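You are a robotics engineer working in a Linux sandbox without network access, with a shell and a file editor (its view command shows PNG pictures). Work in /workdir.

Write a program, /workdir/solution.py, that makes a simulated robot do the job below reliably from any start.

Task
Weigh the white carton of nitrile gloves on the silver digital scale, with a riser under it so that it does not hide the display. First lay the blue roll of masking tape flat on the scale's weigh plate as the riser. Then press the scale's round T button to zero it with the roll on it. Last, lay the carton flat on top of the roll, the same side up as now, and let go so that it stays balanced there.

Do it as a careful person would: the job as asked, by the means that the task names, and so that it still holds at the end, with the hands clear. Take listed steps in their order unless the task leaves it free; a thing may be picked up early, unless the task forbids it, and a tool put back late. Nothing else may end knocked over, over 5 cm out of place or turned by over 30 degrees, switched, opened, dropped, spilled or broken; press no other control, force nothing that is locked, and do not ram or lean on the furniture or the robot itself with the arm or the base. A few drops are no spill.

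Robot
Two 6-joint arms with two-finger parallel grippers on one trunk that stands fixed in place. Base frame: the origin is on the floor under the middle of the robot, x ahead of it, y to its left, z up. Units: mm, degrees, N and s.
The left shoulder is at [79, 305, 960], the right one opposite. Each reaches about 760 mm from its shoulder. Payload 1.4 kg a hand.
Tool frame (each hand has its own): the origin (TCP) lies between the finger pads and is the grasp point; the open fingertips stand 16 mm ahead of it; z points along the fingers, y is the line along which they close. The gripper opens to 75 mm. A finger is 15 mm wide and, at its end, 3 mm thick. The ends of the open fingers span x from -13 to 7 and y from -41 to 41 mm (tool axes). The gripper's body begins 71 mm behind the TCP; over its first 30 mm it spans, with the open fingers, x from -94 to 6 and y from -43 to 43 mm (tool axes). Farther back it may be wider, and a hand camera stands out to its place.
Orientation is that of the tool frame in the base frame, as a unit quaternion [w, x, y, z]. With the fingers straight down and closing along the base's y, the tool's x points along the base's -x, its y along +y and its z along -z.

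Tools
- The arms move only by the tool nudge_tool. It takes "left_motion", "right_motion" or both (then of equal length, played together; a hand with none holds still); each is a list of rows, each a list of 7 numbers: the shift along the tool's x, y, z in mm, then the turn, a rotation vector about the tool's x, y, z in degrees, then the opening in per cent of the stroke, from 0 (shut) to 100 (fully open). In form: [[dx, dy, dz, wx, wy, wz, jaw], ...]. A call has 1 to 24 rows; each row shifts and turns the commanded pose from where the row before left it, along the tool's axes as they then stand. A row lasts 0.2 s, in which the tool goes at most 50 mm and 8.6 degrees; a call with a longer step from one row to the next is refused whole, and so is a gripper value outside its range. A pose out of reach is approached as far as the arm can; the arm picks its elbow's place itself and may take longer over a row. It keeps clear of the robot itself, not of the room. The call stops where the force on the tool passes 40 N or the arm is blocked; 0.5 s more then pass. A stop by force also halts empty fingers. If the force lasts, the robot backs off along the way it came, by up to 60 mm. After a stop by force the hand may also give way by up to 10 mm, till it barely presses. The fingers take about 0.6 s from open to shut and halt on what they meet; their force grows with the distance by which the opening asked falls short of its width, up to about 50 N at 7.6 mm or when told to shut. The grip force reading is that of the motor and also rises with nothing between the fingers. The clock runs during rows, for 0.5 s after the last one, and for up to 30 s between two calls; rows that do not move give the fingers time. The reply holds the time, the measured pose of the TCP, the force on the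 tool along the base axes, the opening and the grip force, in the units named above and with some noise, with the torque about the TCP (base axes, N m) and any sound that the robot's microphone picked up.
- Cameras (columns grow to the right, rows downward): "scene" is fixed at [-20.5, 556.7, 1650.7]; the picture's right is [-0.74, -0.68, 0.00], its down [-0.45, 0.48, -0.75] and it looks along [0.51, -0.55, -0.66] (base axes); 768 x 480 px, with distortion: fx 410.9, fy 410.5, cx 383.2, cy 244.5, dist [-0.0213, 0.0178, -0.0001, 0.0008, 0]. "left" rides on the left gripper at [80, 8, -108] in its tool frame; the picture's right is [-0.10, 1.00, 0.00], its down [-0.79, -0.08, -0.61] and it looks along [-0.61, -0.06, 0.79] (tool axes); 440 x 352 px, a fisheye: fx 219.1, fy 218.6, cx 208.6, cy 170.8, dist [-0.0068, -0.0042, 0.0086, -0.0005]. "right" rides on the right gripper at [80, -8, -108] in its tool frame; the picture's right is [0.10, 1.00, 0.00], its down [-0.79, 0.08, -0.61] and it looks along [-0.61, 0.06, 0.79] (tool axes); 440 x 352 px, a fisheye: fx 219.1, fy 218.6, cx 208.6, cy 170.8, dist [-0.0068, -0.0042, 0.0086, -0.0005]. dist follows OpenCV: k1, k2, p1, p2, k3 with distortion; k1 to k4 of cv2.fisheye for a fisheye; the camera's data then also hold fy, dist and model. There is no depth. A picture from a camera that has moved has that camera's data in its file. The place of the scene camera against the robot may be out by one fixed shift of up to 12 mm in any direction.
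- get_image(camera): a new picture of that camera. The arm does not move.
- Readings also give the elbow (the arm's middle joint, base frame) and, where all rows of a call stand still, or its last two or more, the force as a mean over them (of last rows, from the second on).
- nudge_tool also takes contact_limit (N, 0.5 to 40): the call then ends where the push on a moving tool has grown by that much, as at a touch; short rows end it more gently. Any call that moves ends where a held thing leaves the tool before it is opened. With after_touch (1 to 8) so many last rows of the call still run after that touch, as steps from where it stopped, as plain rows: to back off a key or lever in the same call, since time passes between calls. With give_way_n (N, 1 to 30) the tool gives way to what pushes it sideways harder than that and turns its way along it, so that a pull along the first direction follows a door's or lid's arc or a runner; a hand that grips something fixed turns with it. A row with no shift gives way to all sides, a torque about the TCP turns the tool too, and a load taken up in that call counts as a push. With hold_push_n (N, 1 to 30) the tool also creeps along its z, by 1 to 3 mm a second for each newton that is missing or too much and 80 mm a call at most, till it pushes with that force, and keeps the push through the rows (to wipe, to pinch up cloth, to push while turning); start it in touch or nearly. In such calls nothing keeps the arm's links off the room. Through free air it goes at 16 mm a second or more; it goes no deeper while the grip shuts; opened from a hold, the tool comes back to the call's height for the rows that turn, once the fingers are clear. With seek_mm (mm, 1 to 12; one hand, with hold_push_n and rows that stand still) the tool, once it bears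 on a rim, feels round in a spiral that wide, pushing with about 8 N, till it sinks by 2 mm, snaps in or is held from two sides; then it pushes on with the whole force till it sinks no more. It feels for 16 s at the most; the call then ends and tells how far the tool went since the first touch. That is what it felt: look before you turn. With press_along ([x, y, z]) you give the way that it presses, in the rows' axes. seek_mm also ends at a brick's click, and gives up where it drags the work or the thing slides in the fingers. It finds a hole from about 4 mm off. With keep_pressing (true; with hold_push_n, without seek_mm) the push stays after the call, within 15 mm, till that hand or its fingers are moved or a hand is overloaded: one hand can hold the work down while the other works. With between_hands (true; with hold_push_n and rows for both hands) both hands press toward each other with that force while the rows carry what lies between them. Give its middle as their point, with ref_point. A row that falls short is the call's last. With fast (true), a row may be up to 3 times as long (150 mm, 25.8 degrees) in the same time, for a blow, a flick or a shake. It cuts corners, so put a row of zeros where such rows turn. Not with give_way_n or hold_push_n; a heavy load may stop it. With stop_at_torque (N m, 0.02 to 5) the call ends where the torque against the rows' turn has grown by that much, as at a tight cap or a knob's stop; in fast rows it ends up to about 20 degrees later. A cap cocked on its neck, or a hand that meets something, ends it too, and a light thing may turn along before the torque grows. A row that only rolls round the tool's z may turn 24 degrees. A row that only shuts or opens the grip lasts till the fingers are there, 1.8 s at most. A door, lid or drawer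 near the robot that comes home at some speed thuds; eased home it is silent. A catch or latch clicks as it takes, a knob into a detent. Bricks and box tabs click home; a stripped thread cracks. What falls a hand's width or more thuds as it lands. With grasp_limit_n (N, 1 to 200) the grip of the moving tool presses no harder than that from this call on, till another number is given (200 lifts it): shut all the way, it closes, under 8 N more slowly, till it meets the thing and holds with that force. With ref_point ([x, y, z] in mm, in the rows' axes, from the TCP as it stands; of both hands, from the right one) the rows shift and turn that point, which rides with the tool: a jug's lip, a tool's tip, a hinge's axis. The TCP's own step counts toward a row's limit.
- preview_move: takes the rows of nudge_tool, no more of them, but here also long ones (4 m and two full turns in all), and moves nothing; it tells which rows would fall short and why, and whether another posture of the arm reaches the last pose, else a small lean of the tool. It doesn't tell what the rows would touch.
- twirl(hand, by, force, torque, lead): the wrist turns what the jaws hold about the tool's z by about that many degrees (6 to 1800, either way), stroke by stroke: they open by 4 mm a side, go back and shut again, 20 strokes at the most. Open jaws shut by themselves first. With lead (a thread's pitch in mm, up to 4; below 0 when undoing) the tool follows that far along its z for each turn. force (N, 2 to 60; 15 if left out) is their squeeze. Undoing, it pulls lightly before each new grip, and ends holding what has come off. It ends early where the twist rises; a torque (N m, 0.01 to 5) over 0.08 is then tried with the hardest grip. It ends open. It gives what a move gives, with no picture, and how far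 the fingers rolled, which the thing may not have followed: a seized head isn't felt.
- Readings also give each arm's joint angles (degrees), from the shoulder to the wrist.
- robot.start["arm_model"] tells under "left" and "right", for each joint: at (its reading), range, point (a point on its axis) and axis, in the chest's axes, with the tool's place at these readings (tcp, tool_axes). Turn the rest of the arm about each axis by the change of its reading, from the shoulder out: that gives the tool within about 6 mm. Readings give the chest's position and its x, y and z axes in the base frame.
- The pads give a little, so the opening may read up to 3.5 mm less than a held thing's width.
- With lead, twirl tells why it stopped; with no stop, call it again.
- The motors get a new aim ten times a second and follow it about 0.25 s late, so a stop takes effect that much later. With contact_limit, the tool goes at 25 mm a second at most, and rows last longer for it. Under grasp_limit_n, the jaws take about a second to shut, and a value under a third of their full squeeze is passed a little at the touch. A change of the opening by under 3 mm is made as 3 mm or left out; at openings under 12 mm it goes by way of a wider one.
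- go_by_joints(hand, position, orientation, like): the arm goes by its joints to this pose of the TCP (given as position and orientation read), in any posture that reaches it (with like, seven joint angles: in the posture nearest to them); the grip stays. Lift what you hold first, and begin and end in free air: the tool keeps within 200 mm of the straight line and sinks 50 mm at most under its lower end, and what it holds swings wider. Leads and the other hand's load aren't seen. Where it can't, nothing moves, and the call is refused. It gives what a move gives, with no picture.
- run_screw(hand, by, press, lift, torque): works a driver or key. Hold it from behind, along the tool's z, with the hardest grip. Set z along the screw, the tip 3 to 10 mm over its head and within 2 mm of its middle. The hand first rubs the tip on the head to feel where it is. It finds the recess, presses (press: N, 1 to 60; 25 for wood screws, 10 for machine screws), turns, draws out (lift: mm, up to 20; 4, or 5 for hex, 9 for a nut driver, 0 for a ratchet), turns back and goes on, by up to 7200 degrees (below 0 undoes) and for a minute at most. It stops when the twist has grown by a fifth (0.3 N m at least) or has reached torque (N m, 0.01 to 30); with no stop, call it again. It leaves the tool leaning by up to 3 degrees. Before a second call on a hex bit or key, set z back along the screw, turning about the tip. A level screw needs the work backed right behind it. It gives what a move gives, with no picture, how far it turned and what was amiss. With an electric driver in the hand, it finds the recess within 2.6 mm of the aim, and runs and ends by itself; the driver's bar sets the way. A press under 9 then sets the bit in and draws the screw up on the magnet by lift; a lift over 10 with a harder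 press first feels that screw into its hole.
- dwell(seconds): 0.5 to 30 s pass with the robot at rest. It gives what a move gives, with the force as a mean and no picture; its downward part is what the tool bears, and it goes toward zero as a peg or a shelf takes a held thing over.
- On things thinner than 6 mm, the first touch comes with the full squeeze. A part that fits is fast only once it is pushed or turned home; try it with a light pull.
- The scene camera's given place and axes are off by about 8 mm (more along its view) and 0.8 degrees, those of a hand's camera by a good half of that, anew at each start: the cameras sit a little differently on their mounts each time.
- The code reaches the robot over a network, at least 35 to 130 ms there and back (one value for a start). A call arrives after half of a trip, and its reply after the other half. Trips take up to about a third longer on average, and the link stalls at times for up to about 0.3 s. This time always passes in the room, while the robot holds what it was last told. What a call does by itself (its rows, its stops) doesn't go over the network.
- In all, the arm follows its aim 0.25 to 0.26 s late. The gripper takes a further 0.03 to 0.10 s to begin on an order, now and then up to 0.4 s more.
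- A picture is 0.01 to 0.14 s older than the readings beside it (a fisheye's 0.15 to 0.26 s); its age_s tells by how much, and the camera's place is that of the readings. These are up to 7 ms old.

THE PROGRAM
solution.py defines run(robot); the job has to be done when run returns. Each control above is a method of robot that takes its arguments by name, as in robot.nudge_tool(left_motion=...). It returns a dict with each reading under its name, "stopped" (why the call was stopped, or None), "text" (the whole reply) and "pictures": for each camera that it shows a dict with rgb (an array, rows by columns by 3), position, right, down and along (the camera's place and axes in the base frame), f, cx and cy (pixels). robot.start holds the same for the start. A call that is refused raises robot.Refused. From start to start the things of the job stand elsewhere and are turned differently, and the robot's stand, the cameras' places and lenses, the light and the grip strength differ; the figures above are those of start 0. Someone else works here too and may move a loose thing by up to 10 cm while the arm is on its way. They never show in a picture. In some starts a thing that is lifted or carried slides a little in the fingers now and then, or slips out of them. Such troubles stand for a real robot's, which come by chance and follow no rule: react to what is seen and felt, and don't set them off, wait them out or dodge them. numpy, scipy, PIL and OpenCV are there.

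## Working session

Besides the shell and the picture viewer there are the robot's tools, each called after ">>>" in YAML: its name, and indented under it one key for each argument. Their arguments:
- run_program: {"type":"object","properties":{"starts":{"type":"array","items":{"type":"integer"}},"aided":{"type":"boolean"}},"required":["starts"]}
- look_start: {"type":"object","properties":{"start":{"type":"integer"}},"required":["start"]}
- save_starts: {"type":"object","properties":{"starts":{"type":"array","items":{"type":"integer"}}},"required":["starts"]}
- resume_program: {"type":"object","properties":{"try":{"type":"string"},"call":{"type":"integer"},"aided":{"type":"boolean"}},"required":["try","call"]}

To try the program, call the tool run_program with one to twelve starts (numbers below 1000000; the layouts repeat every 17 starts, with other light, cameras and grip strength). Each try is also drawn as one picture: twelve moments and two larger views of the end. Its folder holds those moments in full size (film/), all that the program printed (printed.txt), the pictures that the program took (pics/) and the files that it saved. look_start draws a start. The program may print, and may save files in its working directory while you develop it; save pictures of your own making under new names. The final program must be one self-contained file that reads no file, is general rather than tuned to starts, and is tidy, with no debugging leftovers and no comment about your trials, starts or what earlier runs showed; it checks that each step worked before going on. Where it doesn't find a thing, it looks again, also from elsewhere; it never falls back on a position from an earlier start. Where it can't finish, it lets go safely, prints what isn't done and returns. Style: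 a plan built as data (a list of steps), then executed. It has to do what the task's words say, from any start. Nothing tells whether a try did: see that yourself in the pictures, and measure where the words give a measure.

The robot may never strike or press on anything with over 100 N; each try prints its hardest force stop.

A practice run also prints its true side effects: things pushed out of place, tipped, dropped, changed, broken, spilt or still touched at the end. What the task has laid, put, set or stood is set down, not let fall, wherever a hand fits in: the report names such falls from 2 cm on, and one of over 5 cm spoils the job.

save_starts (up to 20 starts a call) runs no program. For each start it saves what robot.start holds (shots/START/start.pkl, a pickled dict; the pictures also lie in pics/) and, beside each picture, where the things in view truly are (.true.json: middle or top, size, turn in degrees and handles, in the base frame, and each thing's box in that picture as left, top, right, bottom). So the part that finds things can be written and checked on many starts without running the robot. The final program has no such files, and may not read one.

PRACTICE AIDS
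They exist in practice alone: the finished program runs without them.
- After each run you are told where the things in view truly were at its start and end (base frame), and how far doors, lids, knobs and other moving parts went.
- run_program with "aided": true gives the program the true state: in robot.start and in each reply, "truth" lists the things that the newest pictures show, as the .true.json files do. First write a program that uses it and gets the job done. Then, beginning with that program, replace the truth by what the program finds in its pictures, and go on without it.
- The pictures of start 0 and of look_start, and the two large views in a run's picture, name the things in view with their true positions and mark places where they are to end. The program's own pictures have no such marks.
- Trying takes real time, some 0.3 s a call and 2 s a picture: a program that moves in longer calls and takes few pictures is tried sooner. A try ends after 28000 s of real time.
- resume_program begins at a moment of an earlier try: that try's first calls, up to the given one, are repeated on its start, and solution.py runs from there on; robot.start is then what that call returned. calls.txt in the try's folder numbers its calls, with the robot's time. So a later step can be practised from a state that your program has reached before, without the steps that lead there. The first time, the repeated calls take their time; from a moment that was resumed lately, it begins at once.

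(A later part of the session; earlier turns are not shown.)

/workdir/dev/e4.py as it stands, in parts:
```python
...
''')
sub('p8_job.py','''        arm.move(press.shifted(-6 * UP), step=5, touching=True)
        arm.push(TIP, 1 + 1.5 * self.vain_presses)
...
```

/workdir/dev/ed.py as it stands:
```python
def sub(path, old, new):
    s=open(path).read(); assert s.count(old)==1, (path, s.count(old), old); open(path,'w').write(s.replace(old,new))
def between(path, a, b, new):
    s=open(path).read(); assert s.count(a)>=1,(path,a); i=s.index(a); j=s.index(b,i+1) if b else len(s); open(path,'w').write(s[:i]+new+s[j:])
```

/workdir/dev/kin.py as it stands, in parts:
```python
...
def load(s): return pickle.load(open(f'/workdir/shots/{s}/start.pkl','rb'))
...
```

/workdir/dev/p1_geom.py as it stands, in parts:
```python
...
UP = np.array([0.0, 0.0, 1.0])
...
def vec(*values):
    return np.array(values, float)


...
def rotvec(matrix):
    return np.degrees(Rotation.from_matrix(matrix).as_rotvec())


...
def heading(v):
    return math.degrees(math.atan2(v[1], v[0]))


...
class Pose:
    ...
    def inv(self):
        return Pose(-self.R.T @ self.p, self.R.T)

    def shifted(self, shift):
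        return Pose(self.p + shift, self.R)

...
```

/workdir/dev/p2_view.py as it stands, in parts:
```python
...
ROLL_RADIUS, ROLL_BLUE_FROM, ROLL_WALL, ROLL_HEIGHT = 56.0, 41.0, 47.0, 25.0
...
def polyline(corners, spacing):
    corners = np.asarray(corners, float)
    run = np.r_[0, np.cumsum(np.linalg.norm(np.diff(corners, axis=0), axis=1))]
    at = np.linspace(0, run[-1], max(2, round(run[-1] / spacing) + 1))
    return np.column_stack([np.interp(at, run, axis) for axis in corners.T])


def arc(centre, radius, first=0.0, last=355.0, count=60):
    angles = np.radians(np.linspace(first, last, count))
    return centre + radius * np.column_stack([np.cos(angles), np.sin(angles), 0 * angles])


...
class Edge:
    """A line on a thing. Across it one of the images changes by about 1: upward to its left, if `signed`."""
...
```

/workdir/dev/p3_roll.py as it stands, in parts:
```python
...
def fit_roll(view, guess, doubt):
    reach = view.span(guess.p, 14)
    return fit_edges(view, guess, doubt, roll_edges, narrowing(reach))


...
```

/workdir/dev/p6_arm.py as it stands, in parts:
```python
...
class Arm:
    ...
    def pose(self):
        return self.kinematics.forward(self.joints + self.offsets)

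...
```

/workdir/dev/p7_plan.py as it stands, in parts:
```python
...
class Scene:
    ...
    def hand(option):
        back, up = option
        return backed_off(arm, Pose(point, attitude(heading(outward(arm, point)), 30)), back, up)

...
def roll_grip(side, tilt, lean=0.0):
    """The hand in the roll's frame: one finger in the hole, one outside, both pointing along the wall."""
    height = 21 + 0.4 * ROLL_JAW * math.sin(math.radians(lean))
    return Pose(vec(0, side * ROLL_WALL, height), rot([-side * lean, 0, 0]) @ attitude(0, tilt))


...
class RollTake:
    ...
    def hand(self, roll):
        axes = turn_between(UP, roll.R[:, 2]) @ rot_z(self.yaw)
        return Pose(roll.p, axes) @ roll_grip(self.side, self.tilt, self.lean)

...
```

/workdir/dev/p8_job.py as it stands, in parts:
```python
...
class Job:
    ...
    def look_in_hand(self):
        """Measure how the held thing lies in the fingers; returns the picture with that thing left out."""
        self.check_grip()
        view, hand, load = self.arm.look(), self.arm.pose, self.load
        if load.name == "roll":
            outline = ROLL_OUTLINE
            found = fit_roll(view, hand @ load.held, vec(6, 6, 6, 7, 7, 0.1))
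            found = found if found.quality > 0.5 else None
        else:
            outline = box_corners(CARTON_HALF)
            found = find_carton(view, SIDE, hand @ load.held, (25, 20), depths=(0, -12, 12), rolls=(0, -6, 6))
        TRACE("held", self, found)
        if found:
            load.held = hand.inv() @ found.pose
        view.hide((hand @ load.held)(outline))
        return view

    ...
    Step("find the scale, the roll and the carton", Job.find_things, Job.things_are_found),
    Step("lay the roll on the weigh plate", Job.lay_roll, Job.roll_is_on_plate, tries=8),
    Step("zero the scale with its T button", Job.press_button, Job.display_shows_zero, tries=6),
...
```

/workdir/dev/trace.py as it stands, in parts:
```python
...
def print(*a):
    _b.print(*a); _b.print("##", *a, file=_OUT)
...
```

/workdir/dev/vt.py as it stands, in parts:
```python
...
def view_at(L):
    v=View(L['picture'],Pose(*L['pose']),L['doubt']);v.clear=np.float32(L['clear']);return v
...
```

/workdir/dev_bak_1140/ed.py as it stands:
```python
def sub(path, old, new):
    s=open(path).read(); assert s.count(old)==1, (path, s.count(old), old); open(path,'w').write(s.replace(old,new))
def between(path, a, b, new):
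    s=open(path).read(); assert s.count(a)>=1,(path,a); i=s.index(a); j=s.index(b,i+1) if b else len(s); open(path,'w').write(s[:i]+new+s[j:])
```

```bash
cd /workdir/dev; cat p4_scale.py p5_carton.py; cat h1.py; ls /tmp/heldcases.pkl; cat trace.py guard.py
```

```text
# ---------------------------------------------------------------- finding and reading the scale

def oblong(middle, half, spacing, corner=0.0):
    """The four sides of a rectangle without their corners, anticlockwise from the near one."""
    corners = np.array([[-1, 1, 0], [-1, -1, 0], [1, -1, 0], [1, 1, 0], [-1, 1, 0]]) * [*half, 0] + middle
    return [polyline([a + corner * unit(b - a), b - corner * unit(b - a)], spacing)
            for a, b in zip(corners, corners[1:])]


SCALE_SIDES = oblong(SCALE_MIDDLE, SCALE_HALF, 7, SCALE_CORNER)
DISPLAY_SIDES = oblong(DISPLAY, DISPLAY_HALF, 3, 2)
BUTTON_RIM = arc(BUTTON, BUTTON_RADIUS, 0, 345, 24)[::-1]


def scale_edges(view, pose):
    tint = [view.light / 0.12, view.green / 0.015]
    return [*(Edge([view.light / 0.08], side, signed=False) for side in SCALE_SIDES),
            *(Edge(tint, side, signed=False) for side in DISPLAY_SIDES), Edge([view.light / 0.2], BUTTON_RIM)]


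def edge_directions(view, frame, half, cell):
    """A square-on picture of the edges as complex numbers: twice their angle, and a length up to 1."""
    slopes = []
    for image in (view.light / 0.02, view.green / 0.004):
        flat, seen = view.rectify(image, frame, half, cell)
        down, across = np.gradient(blur(flat, 0.9, seen))
        slopes.append((across + 1j * down) * cv2.erode(seen, np.ones((3, 3))))
    return np.sum(np.square(slopes), axis=0) / (np.sum(np.abs(slopes) ** 2, axis=0) + 1)


def scale_stencil(turn, cell, reach):
    """The edge directions that the scale shows about its display, after this turn and change of size."""
    stencil = np.zeros((2 * reach + 1, 2 * reach + 1), complex)
    for lines, share in ((SCALE_SIDES, 0.4), (DISPLAY_SIDES, 0.45), ([BUTTON_RIM], 0.15)):
        for line in lines:
            places = (line - DISPLAY) @ turn.T @ [1, 1j, 0] / cell
            along = np.gradient(places)
            rows, columns = (np.round(part).astype(int) + reach for part in (places.imag, places.real))
            inside = np.abs(places) < reach
            np.add.at(stencil, (rows[inside], columns[inside]),
                      (-share / sum(map(len, lines)) * (along / np.abs(along)) ** 2)[inside])
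    return stencil


def scale_guesses(view, expected, half):
    cell, reach = 2.5, 60
    frame = level(expected(DISPLAY))
    field = edge_directions(view, frame, vec(*half) + cell * reach, cell)
    spread = min(0.15, view.height_doubt(frame.p) / abs(view.pose.p[2] - PLATE))
    sizes = 1 + np.arange(-round(spread / 0.04), round(spread / 0.04) + 1) * 0.05
    tries = list(product(range(-40, 41, 4), sizes))
    field = cv2.GaussianBlur(np.float32(np.dstack([field.real, field.imag])), (0, 0), 0.7)
    scores = []
    for yaw, size in tries:
        stencil = scale_stencil(size * rot_z(yaw), cell, reach)
        scores.append(cv2.matchTemplate(field, np.float32(np.dstack([stencil.real, stencil.imag])), cv2.TM_CCORR))
    best = np.argmax(scores, axis=0)
    for place, value in peaks(np.max(scores, axis=0), frame, cell, 4, 12):
        column, row = np.round((place - frame.p)[:2] / cell + (np.array(best.shape[::-1]) - 1) / 2).astype(int)
        yaw, size = tries[best[row, column]]
        yield level(view.pose.p + (place - view.pose.p) / size - rot_z(yaw) @ DISPLAY, yaw), value


def fit_scale(view, guess):
    reach = view.span(guess(BUTTON), 6)
    return fit_edges(view, guess, level_doubt(view, guess.p, 6), scale_edges, narrowing(reach))


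def find_scale(view, expected, half):
    """The scale within `half` of its expected pose, or None."""
    fits = [(value, fit_scale(view, guess)) for guess, value in scale_guesses(view, expected, half)]
    score, best = max(((value * fit.quality, fit) for value, fit in fits), key=lambda f: f[0], default=(0, None))
    TRACE("scale score", score)
    return best if score > 0.27 else None


def lit_width(view, scale):
    """How wide the writing on the display is, or None if it is not all in sight."""
    cell = 0.75
    light, seen = view.rectify(view.light, scale @ level(DISPLAY), DISPLAY_HALF - [4, 2.5], cell)
    if not seen.all():
        return None
    dark = blur(light, 1.0)
    dark = np.percentile(dark, 85) - dark.min(axis=1)
    inked = np.flatnonzero(dark > 0.45 * dark.max())
    TRACE("display", light, dark.max())
    return cell * np.ptp(inked) if dark.max() > 0.12 else None


# ---------------------------------------------------------------- finding the carton by its print

# The lettering on the carton, drawn in dots from no ink to full ink.
PRODUCT = """
            ..                .
           .##.              ##+ .++                    ..    .++
.#+    +#.  ++   ..          +#. .##                 .+####+  .##
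+##+   ##.      .##.          .  .##                +#######. .##
+###+  ##.  ++ .####+ .++++. .+. .##   .+##+       .##+.  .+  .##   .+##+  .++   .++  ++#+.   .+##+.
+####+.##.  ## .####+ .####+ +#+ .##  .#####+      +##.       .##  +###### .##.  ##. ######. .###++
+########.  ##  .##.  .###.  +#+ .##  ##+  ##+     +##    ..  .##  ##+ .##+ +#+ .## +##  +#+++##+.
+##+#####.  ##  .##.  .##.   +#+ .##..###++##+     +##    +#+ .## .##.  +## .##.+#+ +##++##+..####+
+##..####.  ##. .##.  .##.   +#+ .##..###++++.     .##.   +#+ .## .##.  +#+  #####  +##....   ..+##+
+##  .###.  ##. .##+  .##.   +#+ .##. +##....       +##+.+##+ .##  ##+.+##+  +###+  .##+...  ..++##+
+##   .##.  ##.  +###..##.   +#+ .##. .######       .+######. .##  .#####+    ###.   +#####. +####+.
.+.    .+   .+   .+++  ++.   .+.  ++    .+++.         .++++.   ++    +++.     .+.     ..+..   ....
"""
BRAND = """
                                         .+.
.+   ++                           .#.    .#+
.#+ .#+  ..     ..    .           .#.     .
 +#+#+  +###. .###+ .###+  +####. .#..## .#.
  ###. +#+.##.+#..   ..+#. +#++#+ .#+##. .#.
  +#+  +#  +#..###. .++##+ +#  ## .###+  .#.
  .#.  +#. +#. ..##.+#.+#+ +#  ## .####. .#.
  .#.  .####+ +###+ +#+##+ +#  ## .#..## .#.
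   .     ...   ...   ..... ..  ..  .  ... ..
"""


@dataclass
class Face:
    """A printed face: its frame on the carton (x along the text, y up the text), words and stripes."""
    frame: Pose
    half: tuple
    words: list
    stripes: list

    def ink(self, cell):
        x, y = grid(self.half, cell)
        ink = np.zeros_like(x)
        for art, middle, pitch in self.words:
            lines = art.strip("\n").split("\n")
            width = max(map(len, lines))
            dots = np.array([[" .+#".index(c) / 3 for c in line.ljust(width)] for line in lines])
            ink += ndimage.map_coordinates(dots, [(middle - y) / pitch + (len(lines) - 1) / 2,
                                                  x / pitch + (width - 1) / 2], order=1, mode="grid-constant")
        for low, high in self.stripes:
            ink += np.clip(np.minimum(y - low, high - y) / (cell / 2) + 0.5, 0, 1)
        return halved(ink)


SIDE = Face(Pose(vec(-CARTON_HALF[0], 0, 0), np.array([[0, 0, -1], [-1, 0, 0], [0, 1, 0.0]])), (102, 30),
            [(PRODUCT, -1.7, 1.71), (BRAND, 18, 1.71)], [(-33, -24.7), (29.3, 31.3)])
TOP = Face(level([0, 0, CARTON_HALF[2]], -90), (102, 27), [(PRODUCT, -2, 1.7)], [])


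def detail(image, seen, sigma):
    return (blur(image, sigma, seen) - blur(image, 4 * sigma, seen)) * seen


def search_print(view, face, guess, half, cell):
    """Slide the print over the plane of the face; the best agreement and the carton's pose there."""
    ink = face.ink(cell)
    ink = detail(-ink, np.ones_like(ink), 3 / cell)
    frame = guess @ face.frame
    image, seen = view.rectify(view.red, frame, vec(*half) + face.half, cell)
    image = detail(image, seen, 3 / cell)

    def slide(a, b):
        return np.maximum(cv2.matchTemplate(a, b, cv2.TM_CCORR), 1e-6)

    share = slide(seen, ink ** 2) / np.sum(ink ** 2)
    energy = slide(image ** 2, np.ones_like(ink)) + 4 * ink.size
    score = slide(image, ink) / np.sqrt(energy * np.sum(ink ** 2) * np.maximum(share, 0.5))
    place, value = (peaks(score, frame, cell, 1, 4 * cell) or [(frame.p, 0.0)])[0]
    return value, guess.shifted(place - frame.p)


def fit_print(view, face, guess, doubt):
    """Move the carton's pose, within `doubt`, till the print agrees with the picture."""
    twist, prior = np.zeros(6), np.diag(1 / np.square(doubt))
    pixel = 1 / view.span(guess(face.frame.p), 1)
    for sigma in np.geomspace(4, max(1.2, 0.7 * pixel), 3):
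        cell = min(sigma, 3.0)
        ink = face.ink(cell)
        for _ in range(4):
            seen = view.rectify(view.red, twisted(guess, twist) @ face.frame, face.half, cell)[1]
            wanted = unit(detail(-ink, seen, sigma / cell).ravel() + 1e-9)

            def mismatch(t):
                image = view.rectify(view.red, twisted(guess, t) @ face.frame, face.half, cell)[0]
                return unit(detail(image, seen, sigma / cell).ravel() + 1e-9) - wanted

            miss, slope = jacobian(mismatch, twist)
            weighted = slope.T * 300 / sigma
            information = weighted @ slope + prior
            twist = twist - np.linalg.solve(information, weighted @ miss + prior @ twist)
    quality = (1 - miss @ miss / 2) * min(1.0, seen.mean() / 0.22)
    return Sighting(twisted(guess, twist), np.linalg.inv(information), float(quality))


def find_carton(view, face, guess, half, depths=(0,), yaws=(0,), rolls=(0,)):
    """The carton, with that face within `half` of the guess in its own plane, or None."""
    normal = guess.R @ face.frame.R[:, 2]
    tries = [guess.turned(rot_z(yaw) @ rot(normal * roll), guess.p).shifted(normal * depth)
             for depth in depths for yaw in yaws for roll in rolls]
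    cell = 3.0 if max(half) > 100 else 2.0
    hits = sorted((search_print(view, face, pose, half, cell) for pose in tries), key=lambda hit: -hit[0])
    for value, pose in hits[:3]:
        if value > 0.25:
            tilt = max(view.doubt[1], *rolls)
            found = fit_print(view, face, pose, vec(40, 40, view.height_doubt(pose.p), tilt, tilt, 8))
            TRACE("print", value, found.quality)
            if found.quality > 0.78:
                return found
    return None


def sweep_for_side(view, height):
    return find_carton(view, SIDE, level(WORK_AREA + height * UP), (WORK_HALF[1], 40), range(-150, 151, 25),
                       (0, -20, 20))


def sweep_for_top(view, height):
    return find_carton(view, TOP, level(WORK_AREA + height * UP), WORK_HALF[::-1], yaws=range(-48, 49, 6))
from vt import *
np.set_printoptions(precision=1,suppress=True,linewidth=200)
cases=[]
for d in sorted(glob.glob('/workdir/runs/0[23]*')):
    run=d.split('/')[-1];take=None;first=False;Ls=None
    for l in open(d+'/trace.txt'):
        t=re.search(r'side=(-?\d).*tilt=(\d+).*lean=(\d+)',l)
        if t: take=tuple(map(int,t.groups()))
        m=re.match(r' grip 0 ([\d.]+)',l)
        if m: first=8<float(m[1])<30
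        m=re.match(r'  look #(\d+)',l)
        if m: cur=int(m[1])
        if l.startswith('   held') and first and take:
            Ls=Ls or looks(run);cases.append((run,cur,take,Ls[cur],'NONE' in l));first=False
pickle.dump(cases,open('/tmp/heldcases.pkl','wb'))
ims=[]
for run,i,take,L,none in cases:
    v=view_at(L);g=Pose(*L['tool'])@roll_grip(*take[:2]).inv()
    f=fit_roll(v,g,vec(6,6,6,7,7,.1))
    if none or f.quality<.7:
        print(run,i,take,round(f.quality,2),(g.inv()@f.pose).p,rotvec((g.inv()@f.pose).R))
        ims.append(up(L,[f.pose(e.points) for e in roll_edges(v,f.pose)],k=1.5,tag=f'{run[9:]} {take}',crop=(.15,.35,.9,.85)))
h=max(i.shape[0] for i in ims);w=max(i.shape[1] for i in ims)
ims=[cv2.copyMakeBorder(i,0,h-i.shape[0],0,w-i.shape[1],0) for i in ims][:12];ims+=[0*ims[0]]*(12-len(ims))
cv2.imwrite('/tmp/d2.png',np.vstack([np.hstack(ims[i:i+3]) for i in (0,3,6,9)])[...,::-1])
/tmp/heldcases.pkl


import pickle as _pickle, builtins as _b, time as _time
_LOG = []; _MOVES = []
_OUT = open("trace.txt", "w", buffering=1)
_T0 = _time.time()
def print(*a):
    _b.print(*a); _b.print("##", *a, file=_OUT)
def TRACE(kind, *a):
    print = lambda *x: _b.print(*x, file=_OUT)
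    f = lambda v, n=1: str(np.round(np.asarray(v, float), n).tolist()).replace(", ", " ").replace(".0 ", " ").replace(".0]", "]")
    if kind == "move":
        arm, goal, stopped = a; p = arm.pose
        print(f" t{arm.readings['t']:.0f} {arm.hand[0]}", f(goal.p, 0), "err", f(p.p - goal.p), f(rotvec(p.R @ goal.R.T)), "sl%.0f" % arm.slack(goal), "w%.1f" % arm.opening, stopped or "", "SHORT" if any("reach" in k for k in arm.readings) else "", arm.readings.pop("heard", None) or "")
        for k in [k for k in arm.readings if "reach" in k]: del arm.readings[k]
    elif kind == "adapt":
        arm, turned, miss = a
        _MOVES.append(dict(hand=arm.hand, t=arm.readings["t"], aim=arm.kinematics.inverse(arm.aim)[0], joints=arm.joints, sense=arm.sense, turned=turned, miss=miss, weight=arm.weight, give=arm.give(arm.joints), bias=arm.bias, friction=arm.friction))
    elif kind == "grip": print(" grip", a[0].jaw, a[0].opening, a[0].reading("finger_force"))
    elif kind == "look":
        arm, picture, view = a
        _LOG.append(dict(hand=arm.hand, picture=picture, pose=(view.pose.p, view.pose.R), doubt=view.doubt, clear=view.clear > .5, tool=(arm.pose.p, arm.pose.R), opening=arm.opening, t=arm.readings["t"], joints=arm.joints, offsets=arm.offsets))
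        print(f"  look #{len(_LOG) - 1}")
    elif kind == "snap": a[0].look()
    elif kind == "learn": print("   learn", f(a[2]), "off", f(a[0].offsets))
    elif kind == "found": print("   found", a[0], *((f(a[1].pose.p), f(rotvec(a[1].pose.R)), "q%.2f" % a[1].quality) if a[1] else ("NONE",)))
    elif kind == "held":
        job, s = a
        if s:
            was = job.arm.pose @ job.load.held
            print("   held", job.load.name, f(s.pose.p), "moved", f(s.pose.p - was.p), f(rotvec(s.pose.R @ was.R.T)), "q%.2f" % s.quality, "w", job.arm.opening)
        else: print("   held NONE w", job.arm.opening)
    elif kind == "display": pass
    elif kind == "print":
        if a[1] < .9: print("   print", f(a, 2))
    elif kind == "step": print("STEP", a[0], "real %.0f" % (_time.time() - _T0))
    else: print("  ", kind, *[f(x, 2) if isinstance(x, (np.ndarray, float)) else x for x in a])

_plain_run = run
def run(robot):
    try: _plain_run(robot)
    finally: _pickle.dump(_LOG, open("views.pkl", "wb")); _pickle.dump(_MOVES, open("moves.pkl", "wb"))


import os as _os, threading as _threading, signal as _signal
_inner_run = run
def run(robot):
    def _late(*a): raise TimeoutError('watchdog')
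    try:
        _signal.signal(_signal.SIGALRM, _late); _signal.alarm(900)
    except Exception as e: print('no alarm', e)
    t = _threading.Timer(940, lambda: _os._exit(3)); t.daemon = True; t.start()
    try: _inner_run(robot)
    finally:
        t.cancel()
        try: _signal.alarm(0)
        except Exception: pass
```

```bash
cd /workdir/dev; cat > h2.py <<'E'
from vt import *
import vt
np.set_printoptions(precision=1,suppress=True,linewidth=200)
cases=pickle.load(open('/tmp/heldcases.pkl','rb'))
print(len(cases))
G=fit_roll.__globals__
def mk(sw):
    def roll_edges(view, pose):
        eye = pose.inv()(view.pose.p)
        near = math.degrees(math.acos(min(1.0, ROLL_RADIUS / math.hypot(eye[0], eye[1]))))
        facing, top = heading(eye), ROLL_HEIGHT * UP
        front = arc(0 * UP, ROLL_RADIUS, facing - near + 5, facing + near - 5, 30)
        right, left = arc(0 * UP, ROLL_RADIUS, facing + near, facing - near, 2)
        lines = [front, polyline([right, right + top], 3)[1:-1], polyline([left + top, left], 3)[1:-1]] * (near > 30)
        if eye[2] > ROLL_HEIGHT + sw:
            lines += [arc(top, ROLL_BLUE_FROM)[::-1], arc(top, ROLL_RADIUS, facing + near + 5, facing - near + 355, 40)]
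        elif eye[2] > ROLL_HEIGHT and sw==12.01:
            lines.append(arc(top, ROLL_RADIUS, facing + near + 5, facing - near + 355, 40))
        else:
            lines.append(front[::-1] + top)
        return [Edge([view.blue / 0.09], line) for line in lines]
    return roll_edges
for run,i,take,L,none in cases:
    v=view_at(L);g=Pose(*L['tool'])@roll_grip(*take[:2]).inv()
    out=[]
    for sw in (12,12.01):
        G['roll_edges']=mk(sw)
        fs=[fit_roll(v,g.shifted(d*L['tool'][1][:,2]),vec(6,6,6,7,7,.1)) for d in (0,7,14)]
        f=max(fs,key=lambda s:s.quality)
        out.append((fs[0].quality,f.quality,(g.inv()@f.pose).p,rotvec((g.inv()@f.pose).R),f.pose.inv()(v.pose.p)[2]))
    if none or out[0][0]<.7 or out[1][1]<.7 or np.linalg.norm(out[0][2]-out[1][2])>2:
        print(run[:3],run[9:],take,*['| %.2f %.2f %s %s eye%.0f'%o for o in out])
E
timeout 500 python3 h2.py
```

```text
93
020 19 (1, 45, 0) | 0.72 0.92 [0.3 0.7 1.9] [-0.1  1.5 -0. ] eye32 | 0.80 0.80 [ 1.6 -1.  -1.1] [ 0.4  4.1 -0. ] eye28
021 26 (1, 45, 0) | 0.53 0.93 [0.5 1.  2.2] [0.2 1.3 0. ] eye36 | 0.76 0.76 [ 3.1 -2.  -2.8] [1.  5.3 0. ] eye30
021 26 (1, 49, 16) | 0.95 0.95 [  2.8   4.2 -11.9] [9.3 0.3 0.1] eye34 | 0.77 0.90 [  5.    2.6 -16.3] [10.1  3.5  1.1] eye28
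021 28 (1, 45, 0) | 0.97 0.97 [0.9 0.5 3.4] [ 0.  1. -0.] eye36 | 0.74 0.74 [ 2.2 -1.9 -1.9] [ 1.1  5.7 -0. ] eye29
021 31 (1, 49, 16) | 0.17 0.78 [  8.    2.3 -14.5] [ 6.3 -2.  -0.6] eye42 | 0.24 0.78 [  8.    2.4 -14.5] [ 6.3 -2.  -0.6] eye42
021 31 (-1, 45, 0) | 0.98 0.98 [ 0.1 -0.2  0.8] [ 0.4  1.4 -0. ] eye35 | 0.78 0.78 [ 1.7  2.1 -3.6] [-0.3  5.1 -0. ] eye29
021 33 (1, 45, 0) | 0.46 0.86 [ 3.   0.1 -0.6] [0.2 1.  0. ] eye38 | 0.67 0.71 [ 5.7 -3.3 -7. ] [1.2 6.1 0. ] eye30
022 19 (1, 45, 0) | 0.66 0.66 [-1.7  2.6  3.8] [-1.4 -0.5  0. ] eye36 | 0.79 0.81 [ 2.9 -1.5 -4.2] [ 0.6  4.9 -0. ] eye29
023 36 (1, 45, 0) | 0.55 0.86 [ 4.1  0.1 -2.6] [-0.1  0.4 -0. ] eye37 | 0.57 0.67 [ 6.2 -2.6 -9.1] [ 0.7  6.3 -0. ] eye29
024 45 (1, 45, 0) | 0.51 0.97 [ 2.9 -0.4  1.1] [ 0.1  1.3 -0. ] eye35 | 0.78 0.78 [ 4.6 -2.7 -2.8] [ 0.7  4.7 -0. ] eye30
024 50 (1, 45, 0) | 0.59 0.59 [-0.1 -0.1  1.9] [-1.   1.6 -0. ] eye33 | 0.84 0.84 [ 5.1 -2.4 -4.1] [0.8 4.7 0. ] eye29
025 62 (1, 45, 0) | 0.79 0.95 [2.3 0.3 2. ] [0.2 1.  0. ] eye33 | 0.83 0.85 [ 4.2 -1.9 -1.4] [0.5 3.7 0. ] eye29
025 67 (1, 45, 0) | 0.87 0.90 [1.9 0.3 1. ] [ 0.1  1.3 -0. ] eye38 | 0.64 0.67 [ 4.6 -3.  -5.3] [ 1.3  6.4 -0. ] eye30
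025 67 (1, 49, 16) | 0.77 0.87 [ 0.7  2.5 -4.6] [4.7 0.1 0. ] eye33 | 0.82 0.82 [ 3.2  0.4 -9. ] [5.8 3.  0.9] eye28
028 101 (1, 45, 0) | 0.40 0.90 [ 2.4 -0.  -1.1] [-0.   1.3 -0. ] eye40 | 0.56 0.56 [ 4.7 -3.8 -9. ] [ 1.3  8.  -0. ] eye31
028 62 (1, 45, 0) | 0.49 0.90 [ 2.8  0.  -1.7] [-0.3  1.4  0. ] eye36 | 0.77 0.77 [ 4.9 -2.8 -6.4] [0.3 5.5 0. ] eye29
028 70 (1, 45, 0) | 0.93 0.95 [1.2 0.4 1. ] [-0.6  1.6 -0. ] eye33 | 0.82 0.82 [ 2.3 -1.3 -2.3] [ 0.   4.3 -0. ] eye29
028 84 (1, 45, 0) | 0.87 0.90 [ 2.5 -0.2 -0.7] [-0.4  1.   0. ] eye40 | 0.63 0.63 [ 5.6 -3.8 -7.7] [1.  6.8 0. ] eye31
028 96 (1, 45, 0) | 0.89 0.95 [ 3.3 -0.5  0.5] [-0.2  1.5  0. ] eye32 | 0.85 0.88 [ 5.4 -3.1 -2.8] [0.2 4.  0. ] eye28
029 102 (1, 45, 0) | 0.52 0.96 [-0.7  0.7  3.4] [-0.3  1.  -0. ] eye35 | 0.75 0.75 [ 1.  -1.8 -1.5] [ 0.7  5.1 -0. ] eye29
029 111 (1, 49, 0) | 0.73 0.73 [-2.9  6.   3.4] [ 0.9 -1.4  0. ] eye36 | 0.79 0.79 [ 4.  -1.2 -5.6] [1.  4.9 0. ] eye29
029 113 (1, 45, 0) | 0.87 0.87 [1.6 0.5 0.6] [0.1 0.7 0. ] eye38 | 0.66 0.66 [ 3.3 -2.3 -5.4] [1.5 5.9 0. ] eye29
029 116 (1, 45, 24) | 0.23 0.93 [  9.9   2.  -15.7] [ 6.3 -3.8 -1.7] eye61 | 0.23 0.93 [  9.9   2.  -15.7] [ 6.3 -3.8 -1.7] eye61
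029 116 (1, 45, 0) | 0.87 0.87 [2.5 0.1 0.1] [-0.2  0.5 -0. ] eye39 | 0.61 0.65 [ 6.3 -3.2 -7.3] [ 0.8  6.2 -0. ] eye31
029 135 (1, 45, 0) | 0.47 0.89 [3.1 0.1 1.1] [ 0.3  1.  -0. ] eye38 | 0.67 0.67 [ 5.7 -3.3 -4.7] [ 1.1  5.8 -0. ] eye30
030 121 (1, 45, 0) | 0.98 0.98 [-0.6  0.9  1.4] [0.  1.2 0. ] eye34 | 0.73 0.74 [ 0.6 -1.2 -3.5] [ 1.   5.6 -0. ] eye29
030 133 (1, 45, 24) | 0.26 0.92 [ 10.1   2.  -14.4] [ 5.7 -4.7 -2. ] eye63 | 0.88 0.92 [ 10.1   2.  -14.4] [ 5.7 -4.7 -2. ] eye63
030 133 (-1, 49, 16) | 0.39 0.89 [  7.   -2.8 -13.8] [-5.6 -1.6  0.4] eye44 | 0.89 0.89 [  7.   -2.8 -13.8] [-5.6 -1.6  0.4] eye44
030 152 (1, 45, 0) | 0.47 0.61 [1.4 0.8 0.8] [-0.7  2.6 -0. ] eye35 | 0.67 0.73 [ 5.9 -2.8 -5.7] [ 1.4  5.7 -0. ] eye31
030 152 (1, 49, 16) | 0.87 0.87 [ 4.7  1.9 -6.6] [ 2.8 -2.7 -0.8] eye42 | 0.50 0.71 [  9.4  -2.3 -14.7] [3.7 3.7 1.1] eye32
```

```bash
cd /workdir/dev; python3 - <<'E'
from ed import *
sub('p8_job.py','''            found = fit_roll(view, hand @ load.held, vec(6, 6, 6, 7, 7, 0.1))
            found = found if found.quality > 0.5 else None
''','''            found = find_held_roll(view, hand @ load.held, hand.R[:, 2])
''')
open('p3_roll.py','a').write('''

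def find_held_roll(view, expected, fingers):
    """The roll about where the hand should have it, or slid some way along the fingers; else None."""
    found = [fit_roll(view, expected.shifted(slid * fingers), vec(6, 6, 6, 7, 7, 0.1)) for slid in (0, 7, 14)]
    return max((s for s in found if s.quality > 0.5), key=lambda s: s.quality, default=None)
''')
sub('p8_job.py','Job.roll_is_on_plate, tries=8','Job.roll_is_on_plate, tries=14')
E
cat tv.sh; sed -n '/STEP lay the roll/,/STEP zero/p' ../runs/030_start125/trace.txt | grep -v 'surprise\|look #\|score\|learn' | cut -c1-150
```

```text
#!/bin/bash
grep -v "learn\|^ grip [0-9]\|fingers [lr]" /workdir/runs/$1/trace.txt | awk '/^  look/{printf "%s",$2;next}{print}' | sed 's/  */ /g'
STEP lay the roll on the weigh plate real 27
 t15 r [301 -397 1030] err [-0.1 0.1 1.6] [0.1 -0.2 0.2] sl35 w74.9   
 t18 l [501 352 1075] err [-0.7 -0.5 0.6] [-0.4 0.1 -0.4] sl17 w74.9   
   found roll [611.3 384.3 916.1] [-2.1 3 0] q1.00
 t21 l [463 135 1093] err [-0.8 0.6 -0.8] [-0.1 0.1 -0.1] sl11 w74.9   
   found scale [609.3 114.9 962] [0.4 1.1 7.2] q0.87
 grip 48.0 47.9 0.0
   take RollTake(side=1, tilt=40, yaw=9.355579561010948, lean=0)
 t27 l [539 420 1061] err [-1.7 0.9 5.2] [0.4 -0.4 0.3] sl33 w47.9   
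   found roll [635.5 388.8 939.3] [-1.6 -0.1 -0] q0.96
 t29 l [607 433 1003] err [0.9 -0.3 1.2] [0.2 -0.2 -0.1] sl23 w47.9   
   found roll [640.4 380.5 943.7] [-0.8 0.1 -0] q0.94
 t30 l [613 424 1003] err [-0.4 -0.2 -2.1] [0.1 0.2 -0] sl19 w47.9   
   found roll [641 382.5 940.4] [-0.2 0.1 -0] q0.95
 t32 l [634 429 961] err [-0.3 -0 -1.5] [-0 0.2 0.1] sl20 w47.9   
   found roll [643.2 381.5 940.7] [-0.2 0.5 -0] q0.85
 grip 0 18.2 57.8
 t36 l [612 424 1003] err [0.6 0.9 -5.2] [-0.2 0.8 0.3] sl20 w18.2   
   held roll [621.1 379.4 980.1] moved [0.6 0.5 3] [-0.8 0.5 0] q0.87 w 18.2
 t41 l [587 153 1007] err [-0.6 -0.1 -1.9] [0.1 0.4 -0.3] sl36 w18.2   
   held roll [572 108.3 987] moved [-0.4 -0 -0] [0 0.2 0] q0.76 w 18.2
   found scale [625.7 95.1 959.7] [0.1 0.3 7] q0.74
 t45 l [634 141 997] err [-3.7 0.2 -25.9] [1.1 3.7 0.2] sl1 w18.2   
   held roll [612.7 97.9 952.3] moved [-1.1 0.2 0.1] [0.1 0.5 0] q0.80 w 18.2
 t46 l [640 140 987] err [0.5 -1.3 8.6] [-0.5 -1.2 -0.1] sl3 w18.2   
 t47 l [640 140 987] err [1.3 -2.6 1.6] [-0.4 -0.6 -0.1] sl3 w18.2   
 t48 l [640 140 987] err [0.5 -1.8 -6.6] [0.1 0.9 -0.2] sl3 w18.2   
 t50 l [640 140 987] err [0.8 -1.7 5] [-0.3 -0.8 -0.2] sl3 w18.2   
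 t52 l [642 139 974] err [-4.6 0.6 5.9] [0.3 0.5 0.1] sl6 w18.2   
 t54 l [637 139 980] err [0 0 0] [0 0 0] sl4 w18.2 relax  
 grip 48.0 48.2 0.1
 t57 l [616 145 1022] err [0.2 0.9 0.8] [0.1 -0 0] sl3 w48.2   
 t59 l [457 156 1094] err [-4.1 1.4 -11.8] [0.3 1.6 0.1] sl11 w48.2   
   found scale NONE
   found roll [664 105.9 1013.3] [-1.5 -9.1 0] q1.00
   found scale NONE
 t64 l [320 300 1170] err [0.5 0 1.9] [0.4 -0.3 0.2] sl1 w48.2   
   found scale [632.7 139.3 951.4] [1.2 1.3 5.8] q0.74
 t69 l [472 184 1092] err [-1 -0.2 -1.7] [0.2 0.3 -0.3] sl10 w48.2   
   found scale [631 110.3 953.7] [-0.8 1.5 5.2] q0.75
   found roll [631.6 120.2 962.1] [1.3 -2.3 -0] q0.96
   offset [-5.99 4.72 0.16]
STEP zero the scale with its T button real 118
```

```bash
cd /workdir/dev; sed -n '/STEP lay the roll/,/STEP zero/p' ../runs/030_start133/trace.txt | grep  'grip\|held\|##\|STEP\|take' | cut -c1-170
```

```text
STEP lay the roll on the weigh plate real 26
 grip 48.0 47.9 0.0
   take RollTake(side=1, tilt=45, yaw=23.401206040202787, lean=24)
 grip 0 18.0 57.0
   held NONE w 18.0
   held roll [602.4 9.4 963.3] moved [9.5 -3.3 -12.3] [-0 -8 -0] q0.96 w 17.6
 grip 48.0 47.5 0.0
 grip 48.0 47.9 0.0
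   take RollTake(side=-1, tilt=45, yaw=30.19344019899472, lean=0)
 grip 0 18.7 57.1
 t84 r [598 -45 1003] err [-0.2 -1.1 -6.6] [0 0.7 0] sl15 w0.0 stopped in row 7 (right hand): the held thing left the tool; the commanded pose is now the measured one  
## While trying to lay the roll on the weigh plate: the right arm was stopped (stopped in row 7 (right hand): the held thing left the tool; the commanded pose is now the 
## This has not worked yet: lay the roll on the weigh plate.
 grip 48.0 48.2 0.0
STEP lay the roll on the weigh plate real 155
 grip 48.0 48.2 0.1
   take RollTake(side=-1, tilt=45, yaw=29.970526301511825, lean=0)
   take RollTake(side=-1, tilt=49, yaw=9.16060040335186, lean=16)
 grip 0 17.3 56.7
   held NONE w 17.3
   held NONE w 17.3
   held NONE w 17.3
   held NONE w 17.3
 grip 48.0 47.5 0.1
## This has not worked yet: lay the roll on the weigh plate.
STEP lay the roll on the weigh plate real 261
 grip 48.0 47.5 0.0
   take RollTake(side=-1, tilt=49, yaw=-7.658805135801883, lean=0)
 grip 0 19.4 57.0
 t161 r [660 -216 1021] err [0.6 1.1 -7.4] [-0.1 0.6 0.1] sl10 w0.0 stopped in row 7 (right hand): the held thing left the tool; the commanded pose is now the measured on
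## While trying to lay the roll on the weigh plate: the right arm was stopped (stopped in row 7 (right hand): the held thing left the tool; the commanded pose is now the 
## This has not worked yet: lay the roll on the weigh plate.
 grip 48.0 48.2 0.0
STEP lay the roll on the weigh plate real 298
 grip 48.0 48.2 0.0
   take RollTake(side=-1, tilt=49, yaw=11.663815786025271, lean=0)
 grip 0 19.1 56.9
 t186 r [661 -226 1021] err [4.7 -0.3 3.5] [0.3 -1.2 0.1] sl14 w0.0 stopped in row 7 (right hand): the held thing left the tool; the commanded pose is now the measured on
## While trying to lay the roll on the weigh plate: the right arm was stopped (stopped in row 7 (right hand): the held thing left the tool; the commanded pose is now the 
## This has not worked yet: lay the roll on the weigh plate.
 grip 48.0 47.9 0.1
STEP lay the roll on the weigh plate real 333
 grip 48.0 47.9 0.2
   take RollTake(side=-1, tilt=49, yaw=11.356441348318716, lean=0)
 grip 0 18.0 57.3
 t210 r [650 -228 1021] err [1.3 -0.5 2.7] [0.1 -0.8 -0.2] sl24 w0.0 stopped in row 6 (right hand): the held thing left the tool; the commanded pose is now the measured o
## While trying to lay the roll on the weigh plate: the right arm was stopped (stopped in row 6 (right hand): the held thing left the tool; the commanded pose is now the 
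## This has not worked yet: lay the roll on the weigh plate.
 grip 48.0 48.2 0.1
STEP lay the roll on the weigh plate real 364
 grip 48.0 48.2 0.2
   take RollTake(side=-1, tilt=45, yaw=11.09419743197133, lean=0)
 grip 0 17.3 57.2
   held roll [629.7 -191.4 994.8] moved [2.3 -0.7 -2.8] [-0.1 1.3 -0] q0.81 w 17.3
   held roll [604.6 -166.3 977.1] moved [-0.2 -0.1 0] [-0.1 0.1 -0] q0.80 w 17.3
   held roll [602.3 -166.8 1002.5] moved [0.2 0 -0] [-0 -0.1 -0] q0.81 w 17.3
   held roll [664.5 -167.7 984.2] moved [-0.1 -0.3 0.1] [0 -0.6 -0] q0.82 w 17.3
 grip 48.0 48.2 0.0
STEP zero the scale with its T button real 424
```

```bash
cd /workdir/runs; grep -H "left the tool; the" 0[12]*/trace.txt 030*/trace.txt | grep -v '##' | cut -c1-150; for r in 028_start84 029_start108 030_start126 030_start130; do echo $r; grep -A3 -B8 -m1 'left the tool\|not in the fingers' $r/trace.txt | cut -c1-140; done; ls 030_start133 030_start133/pics | head -30
```

```text
021_start26/trace.txt: t38 l [557 -24 1005] err [37.4 160.5 1.8] [-0.6 0.6 7.9] sl21 w0.0 stopped in row 8 (left hand): the held thing left the tool; 
025_start59/trace.txt: t39 l [487 32 1007] err [44.2 140.6 -2.9] [-0.4 0.1 15.2] sl40 w0.0 stopped in row 7 (left hand): the held thing left the tool;
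028_start84/trace.txt: t43 l [636 88 1015] err [-27.7 71 3.4] [0.1 1.4 -1.2] sl25 w0.0 stopped in row 10 (left hand): the held thing left the tool; th
029_start108/trace.txt: t41 l [613 425 1003] err [1 1.4 -0.8] [0.1 0 0.2] sl19 w0.0 stopped in row 6 (left hand): the held thing left the tool; the co
030_start126/trace.txt: t38 l [624 191 1003] err [3.9 -2.2 1.7] [-0.4 -0.8 0.2] sl13 w0.0 stopped in row 7 (left hand): the held thing left the tool; 
030_start130/trace.txt: t38 l [563 310 1003] err [4.8 0.6 6.5] [0 -1.7 -0] sl57 w0.0 stopped in row 6 (left hand): the held thing left the tool; the c
030_start133/trace.txt: t84 r [598 -45 1003] err [-0.2 -1.1 -6.6] [0 0.7 0] sl15 w0.0 stopped in row 7 (right hand): the held thing left the tool; the
030_start133/trace.txt: t161 r [660 -216 1021] err [0.6 1.1 -7.4] [-0.1 0.6 0.1] sl10 w0.0 stopped in row 7 (right hand): the held thing left the tool
030_start133/trace.txt: t186 r [661 -226 1021] err [4.7 -0.3 3.5] [0.3 -1.2 0.1] sl14 w0.0 stopped in row 7 (right hand): the held thing left the tool
030_start133/trace.txt: t210 r [650 -228 1021] err [1.3 -0.5 2.7] [0.1 -0.8 -0.2] sl24 w0.0 stopped in row 6 (right hand): the held thing left the too
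028_start84
  look #5
   found roll [564.5 253.8 940.7] [0.3 -0.1 -0] q0.85
   surprise 0.39
   learn [-0.7 -0.3 0.1] off [-0 0.1 -0.2 3.2 1.4 -0.6]
 grip 0 19.0 56.1
 t40 l [546 300 1003] err [0.1 0.1 0.6] [-0.3 0.2 0] sl62 w19.0   
  look #6
   held roll [543.1 252.6 982.2] moved [2.4 -0.4 -0.5] [-0.3 0.8 -0] q0.87 w 19.0
 t43 l [636 88 1015] err [-27.7 71 3.4] [0.1 1.4 -1.2] sl25 w0.0 stopped in row 10 (left hand): the held thing left the tool; the commanded 
## While trying to lay the roll on the weigh plate: the left arm was stopped (stopped in row 10 (left hand): the held thing left the tool; t
## This has not worked yet: lay the roll on the weigh plate.
 t46 l [608 159 1018] err [0 0 0] [0 0 0] sl62 w0.0 relax  
029_start108
   surprise 0.32
   learn [-0.8 0.2 0.2] off [0 -0 -0.9 -3.4 1.6 -2.1]
 t37 l [635 430 961] err [-1.5 -0.3 1.5] [0.2 -0.1 -0.2] sl19 w48.1   
  look #5
   found roll [643.4 381 940.5] [0 0.1 -0] q0.92
   surprise 0.12
   learn [-0.5 -0 -0.1] off [0 0 -0.9 -3.5 1.6 -2.1]
 grip 0 18.3 57.7
 t41 l [613 425 1003] err [1 1.4 -0.8] [0.1 0 0.2] sl19 w0.0 stopped in row 6 (left hand): the held thing left the tool; the commanded pose 
## While trying to lay the roll on the weigh plate: the left arm was stopped (stopped in row 6 (left hand): the held thing left the tool; th
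## This has not worked yet: lay the roll on the weigh plate.
 t44 l [614 426 1001] err [0 0 0] [0 0 0] sl18 w0.0 relax  
030_start126
   surprise 0.24
   learn [-2 0.2 0.3] off [-0 -0.4 -0.6 3 1.2 -0.6]
 t34 l [645 187 961] err [-0.2 -0.4 -0.1] [0.5 0.1 -0.2] sl13 w47.9   
  look #5
   found roll [642.2 140.3 941.4] [0 0.4 -0] q0.83
   surprise 0.95
   learn [-1.4 -0 -0.4] off [0 -0.2 -0.7 2.7 1.2 -0.6]
 grip 0 19.0 53.8
 t38 l [624 191 1003] err [3.9 -2.2 1.7] [-0.4 -0.8 0.2] sl13 w0.0 stopped in row 7 (left hand): the held thing left the tool; the commanded
## While trying to lay the roll on the weigh plate: the left arm was stopped (stopped in row 7 (left hand): the held thing left the tool; th
## This has not worked yet: lay the roll on the weigh plate.
 t41 l [628 189 1005] err [0 0 0] [0 0 0] sl12 w0.0 relax  
030_start130
   surprise 0.19
   learn [0.5 0.1 -0.2] off [0 -0.1 -0.6 0.3 2.1 -2]
 t35 l [585 310 961] err [0.6 -1.1 0.1] [-0.1 -0.5 -0.2] sl65 w48.1   
  look #5
   found roll [581.3 260.7 940.5] [-0 0.4 -0] q0.89
   surprise 0.43
   learn [-0.5 0 -0.4] off [0 0 -0.7 0.1 2.1 -2]
 grip 0 19.6 54.3
 t38 l [563 310 1003] err [4.8 0.6 6.5] [0 -1.7 -0] sl57 w0.0 stopped in row 6 (left hand): the held thing left the tool; the commanded pose
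## While trying to lay the roll on the weigh plate: the left arm was stopped (stopped in row 6 (left hand): the held thing left the tool; th
## This has not worked yet: lay the roll on the weigh plate.
 t42 l [568 309 1009] err [0 0 0] [0 0 0] sl59 w0.0 relax  
030_start133:
calls.txt
film
film.png
moves.pkl
pics
printed.txt
solution.py
trace.txt
views.pkl

030_start133/pics:
000_left.json
000_left.png
000_right.json
000_right.png
000_scene.json
000_scene.png
001_scene.json
001_scene.png
005_left.json
005_left.png
009_right.json
009_right.png
013_left.json
013_left.png
015_left.json
015_left.png
021_left.json
021_left.png
```

```bash
cd /workdir/dev; cat pt.py; cat vt.py | head -40; ls ../shots | head -50 | tr '\n' ' '
```

```text
from vt import *
rng=np.random.default_rng(int(sys.argv[1]) if len(sys.argv)>1 else 0);mode=sys.argv[2] if len(sys.argv)>2 else 'moved'
class R: pass
for s in (range(17) if mode=='moved' else (2,6,9,11,13,14,15,16)):
    r=R();r.start=load(s);arms=[Arm(r,h,dict(r.start)) for h in('left','right')]
    T=truth(s);c=vec(*T['box of nitrile gloves']['centre']);b=T['digital scale tare button']['centre']
    out=[]
    for k in range(7):
        scale=level([b[0]+104,b[1]+55,PLATE])
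        if mode=='moved': d=vec(rng.uniform(-45,45),rng.uniform(-22,22),0)*(k>0);yaw=rng.uniform(-30,30)*(k>0);e=0*d
        else: d=e=vec(*rng.normal(0,15,2),0);yaw=0;scale=scale.shifted(vec(*rng.normal(0,7,2),0))
        sc=Scene(level(scale.p),scale,level(c+d,yaw),level([c[0]+e[0],c[1]+e[1],BENCH+62.5]));t=time.time()
        k_=plan_carton(sc,arms,[])
        if k_:
            arm,g=k_.arm,k_.grip;tip=g(TIP);o=f"{arm.hand[0]}{'+' if tip[1]>0 else '-'}d{tip[0]+61:.0f}b{107.5-abs(tip[1]):.0f}s{abs(heading(g.R[:,2])):.0f}"+('SQ' if k_.squaring else f"t{plan_carton_release(sc,arm,g,12)[1]}")
        else: o='FAIL'
        out.append(f"({d[0]:.0f},{d[1]:.0f},{yaw:.0f}){o}[{time.time()-t:.0f}]")
    print(s,*out)
"""vision test helpers"""
import pickle,glob,sys,time
src=''.join(open(f).read() for f in sorted(glob.glob('/workdir/dev/p[1-7]_*.py')))
exec(compile(src,'parts','exec'))
from mont import mont
from kin import load,truth
def logs(pat):
    out=[]
    for f in sorted(glob.glob(f'/workdir/runs/{pat}/log.pkl')):
        for r in pickle.load(open(f,'rb')): r['run']=f.split('/')[-2];out.append(r)
    return out
def hand_of(r):
    h=r['cam'];st=r['state'];o=st[h+'_orientation'];return Pose(vec(*st[h+'_position']),Rotation.from_quat([*o[1:],o[0]]).as_matrix())
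def view_of(r,mask=True):
    pic=r['pictures'][r['cam']]
    if r['cam']=='scene': return View(pic,camera_pose(pic),(18,1))
    v=View(pic,camera_pose(pic),(12,3.5));H=hand_of(r);w=r['state'][r['cam']+'_gripper_width']
    if mask:
        for side in(-1,1): v.hide(H(finger(np.vstack([FINGER_BACK,FINGER_PAD,[[7,0,16],[7,0,-65]]]),side,w)),7)
        v.clear[245:]=0
    return v
def tr(r): return {t['name']:t for t in r['truth']}
def scenes():
    return [dict(cam='scene',run=str(s),tag='start',pictures=load(s)['pictures'],truth=list(truth(s).values())) for s in range(57)]
def overlay(r,v,lines,k=2):
    im=cv2.resize(r['pictures'][r['cam']]['rgb'],None,fx=k,fy=k,interpolation=cv2.INTER_CUBIC)
    for L in lines:
        for u in (v.project(L)+.5)*k-.5: cv2.circle(im,tuple(int(x) for x in np.round(np.clip(u,-999,9999))),1,(255,0,0),-1)
    cv2.putText(im,r['run']+' '+r['tag'],(5,20),0,.6,(255,255,0),2)
    return im
def TRACE(*a): pass
def looks(run):
    return pickle.load(open(f'/workdir/runs/{run}/views.pkl','rb'))
def view_at(L):
    v=View(L['picture'],Pose(*L['pose']),L['doubt']);v.clear=np.float32(L['clear']);return v
def shown(L,lines=(),k=2,tag='',flip=True,g=0.8):
    v=view_at(L);im=(255*(np.asarray(L['picture']['rgb'])/255.)**g).astype('uint8')
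    im=cv2.resize(im,None,fx=k,fy=k,interpolation=cv2.INTER_CUBIC)
    for P in lines:
        for u in (v.project(P)+.5)*k-.5: cv2.circle(im,tuple(int(x) for x in np.round(np.clip(u,-999,9999))),1,(255,0,0),-1)
0 1 10 11 12 13 14 15 16 17 18 19 2 20 21 22 23 24 25 26 27 28 29 3 30 31 32 33 34 35 36 37 38 39 4 40 41 42 43 44 45 46 47 48 49 5 50 51 52 53 
```

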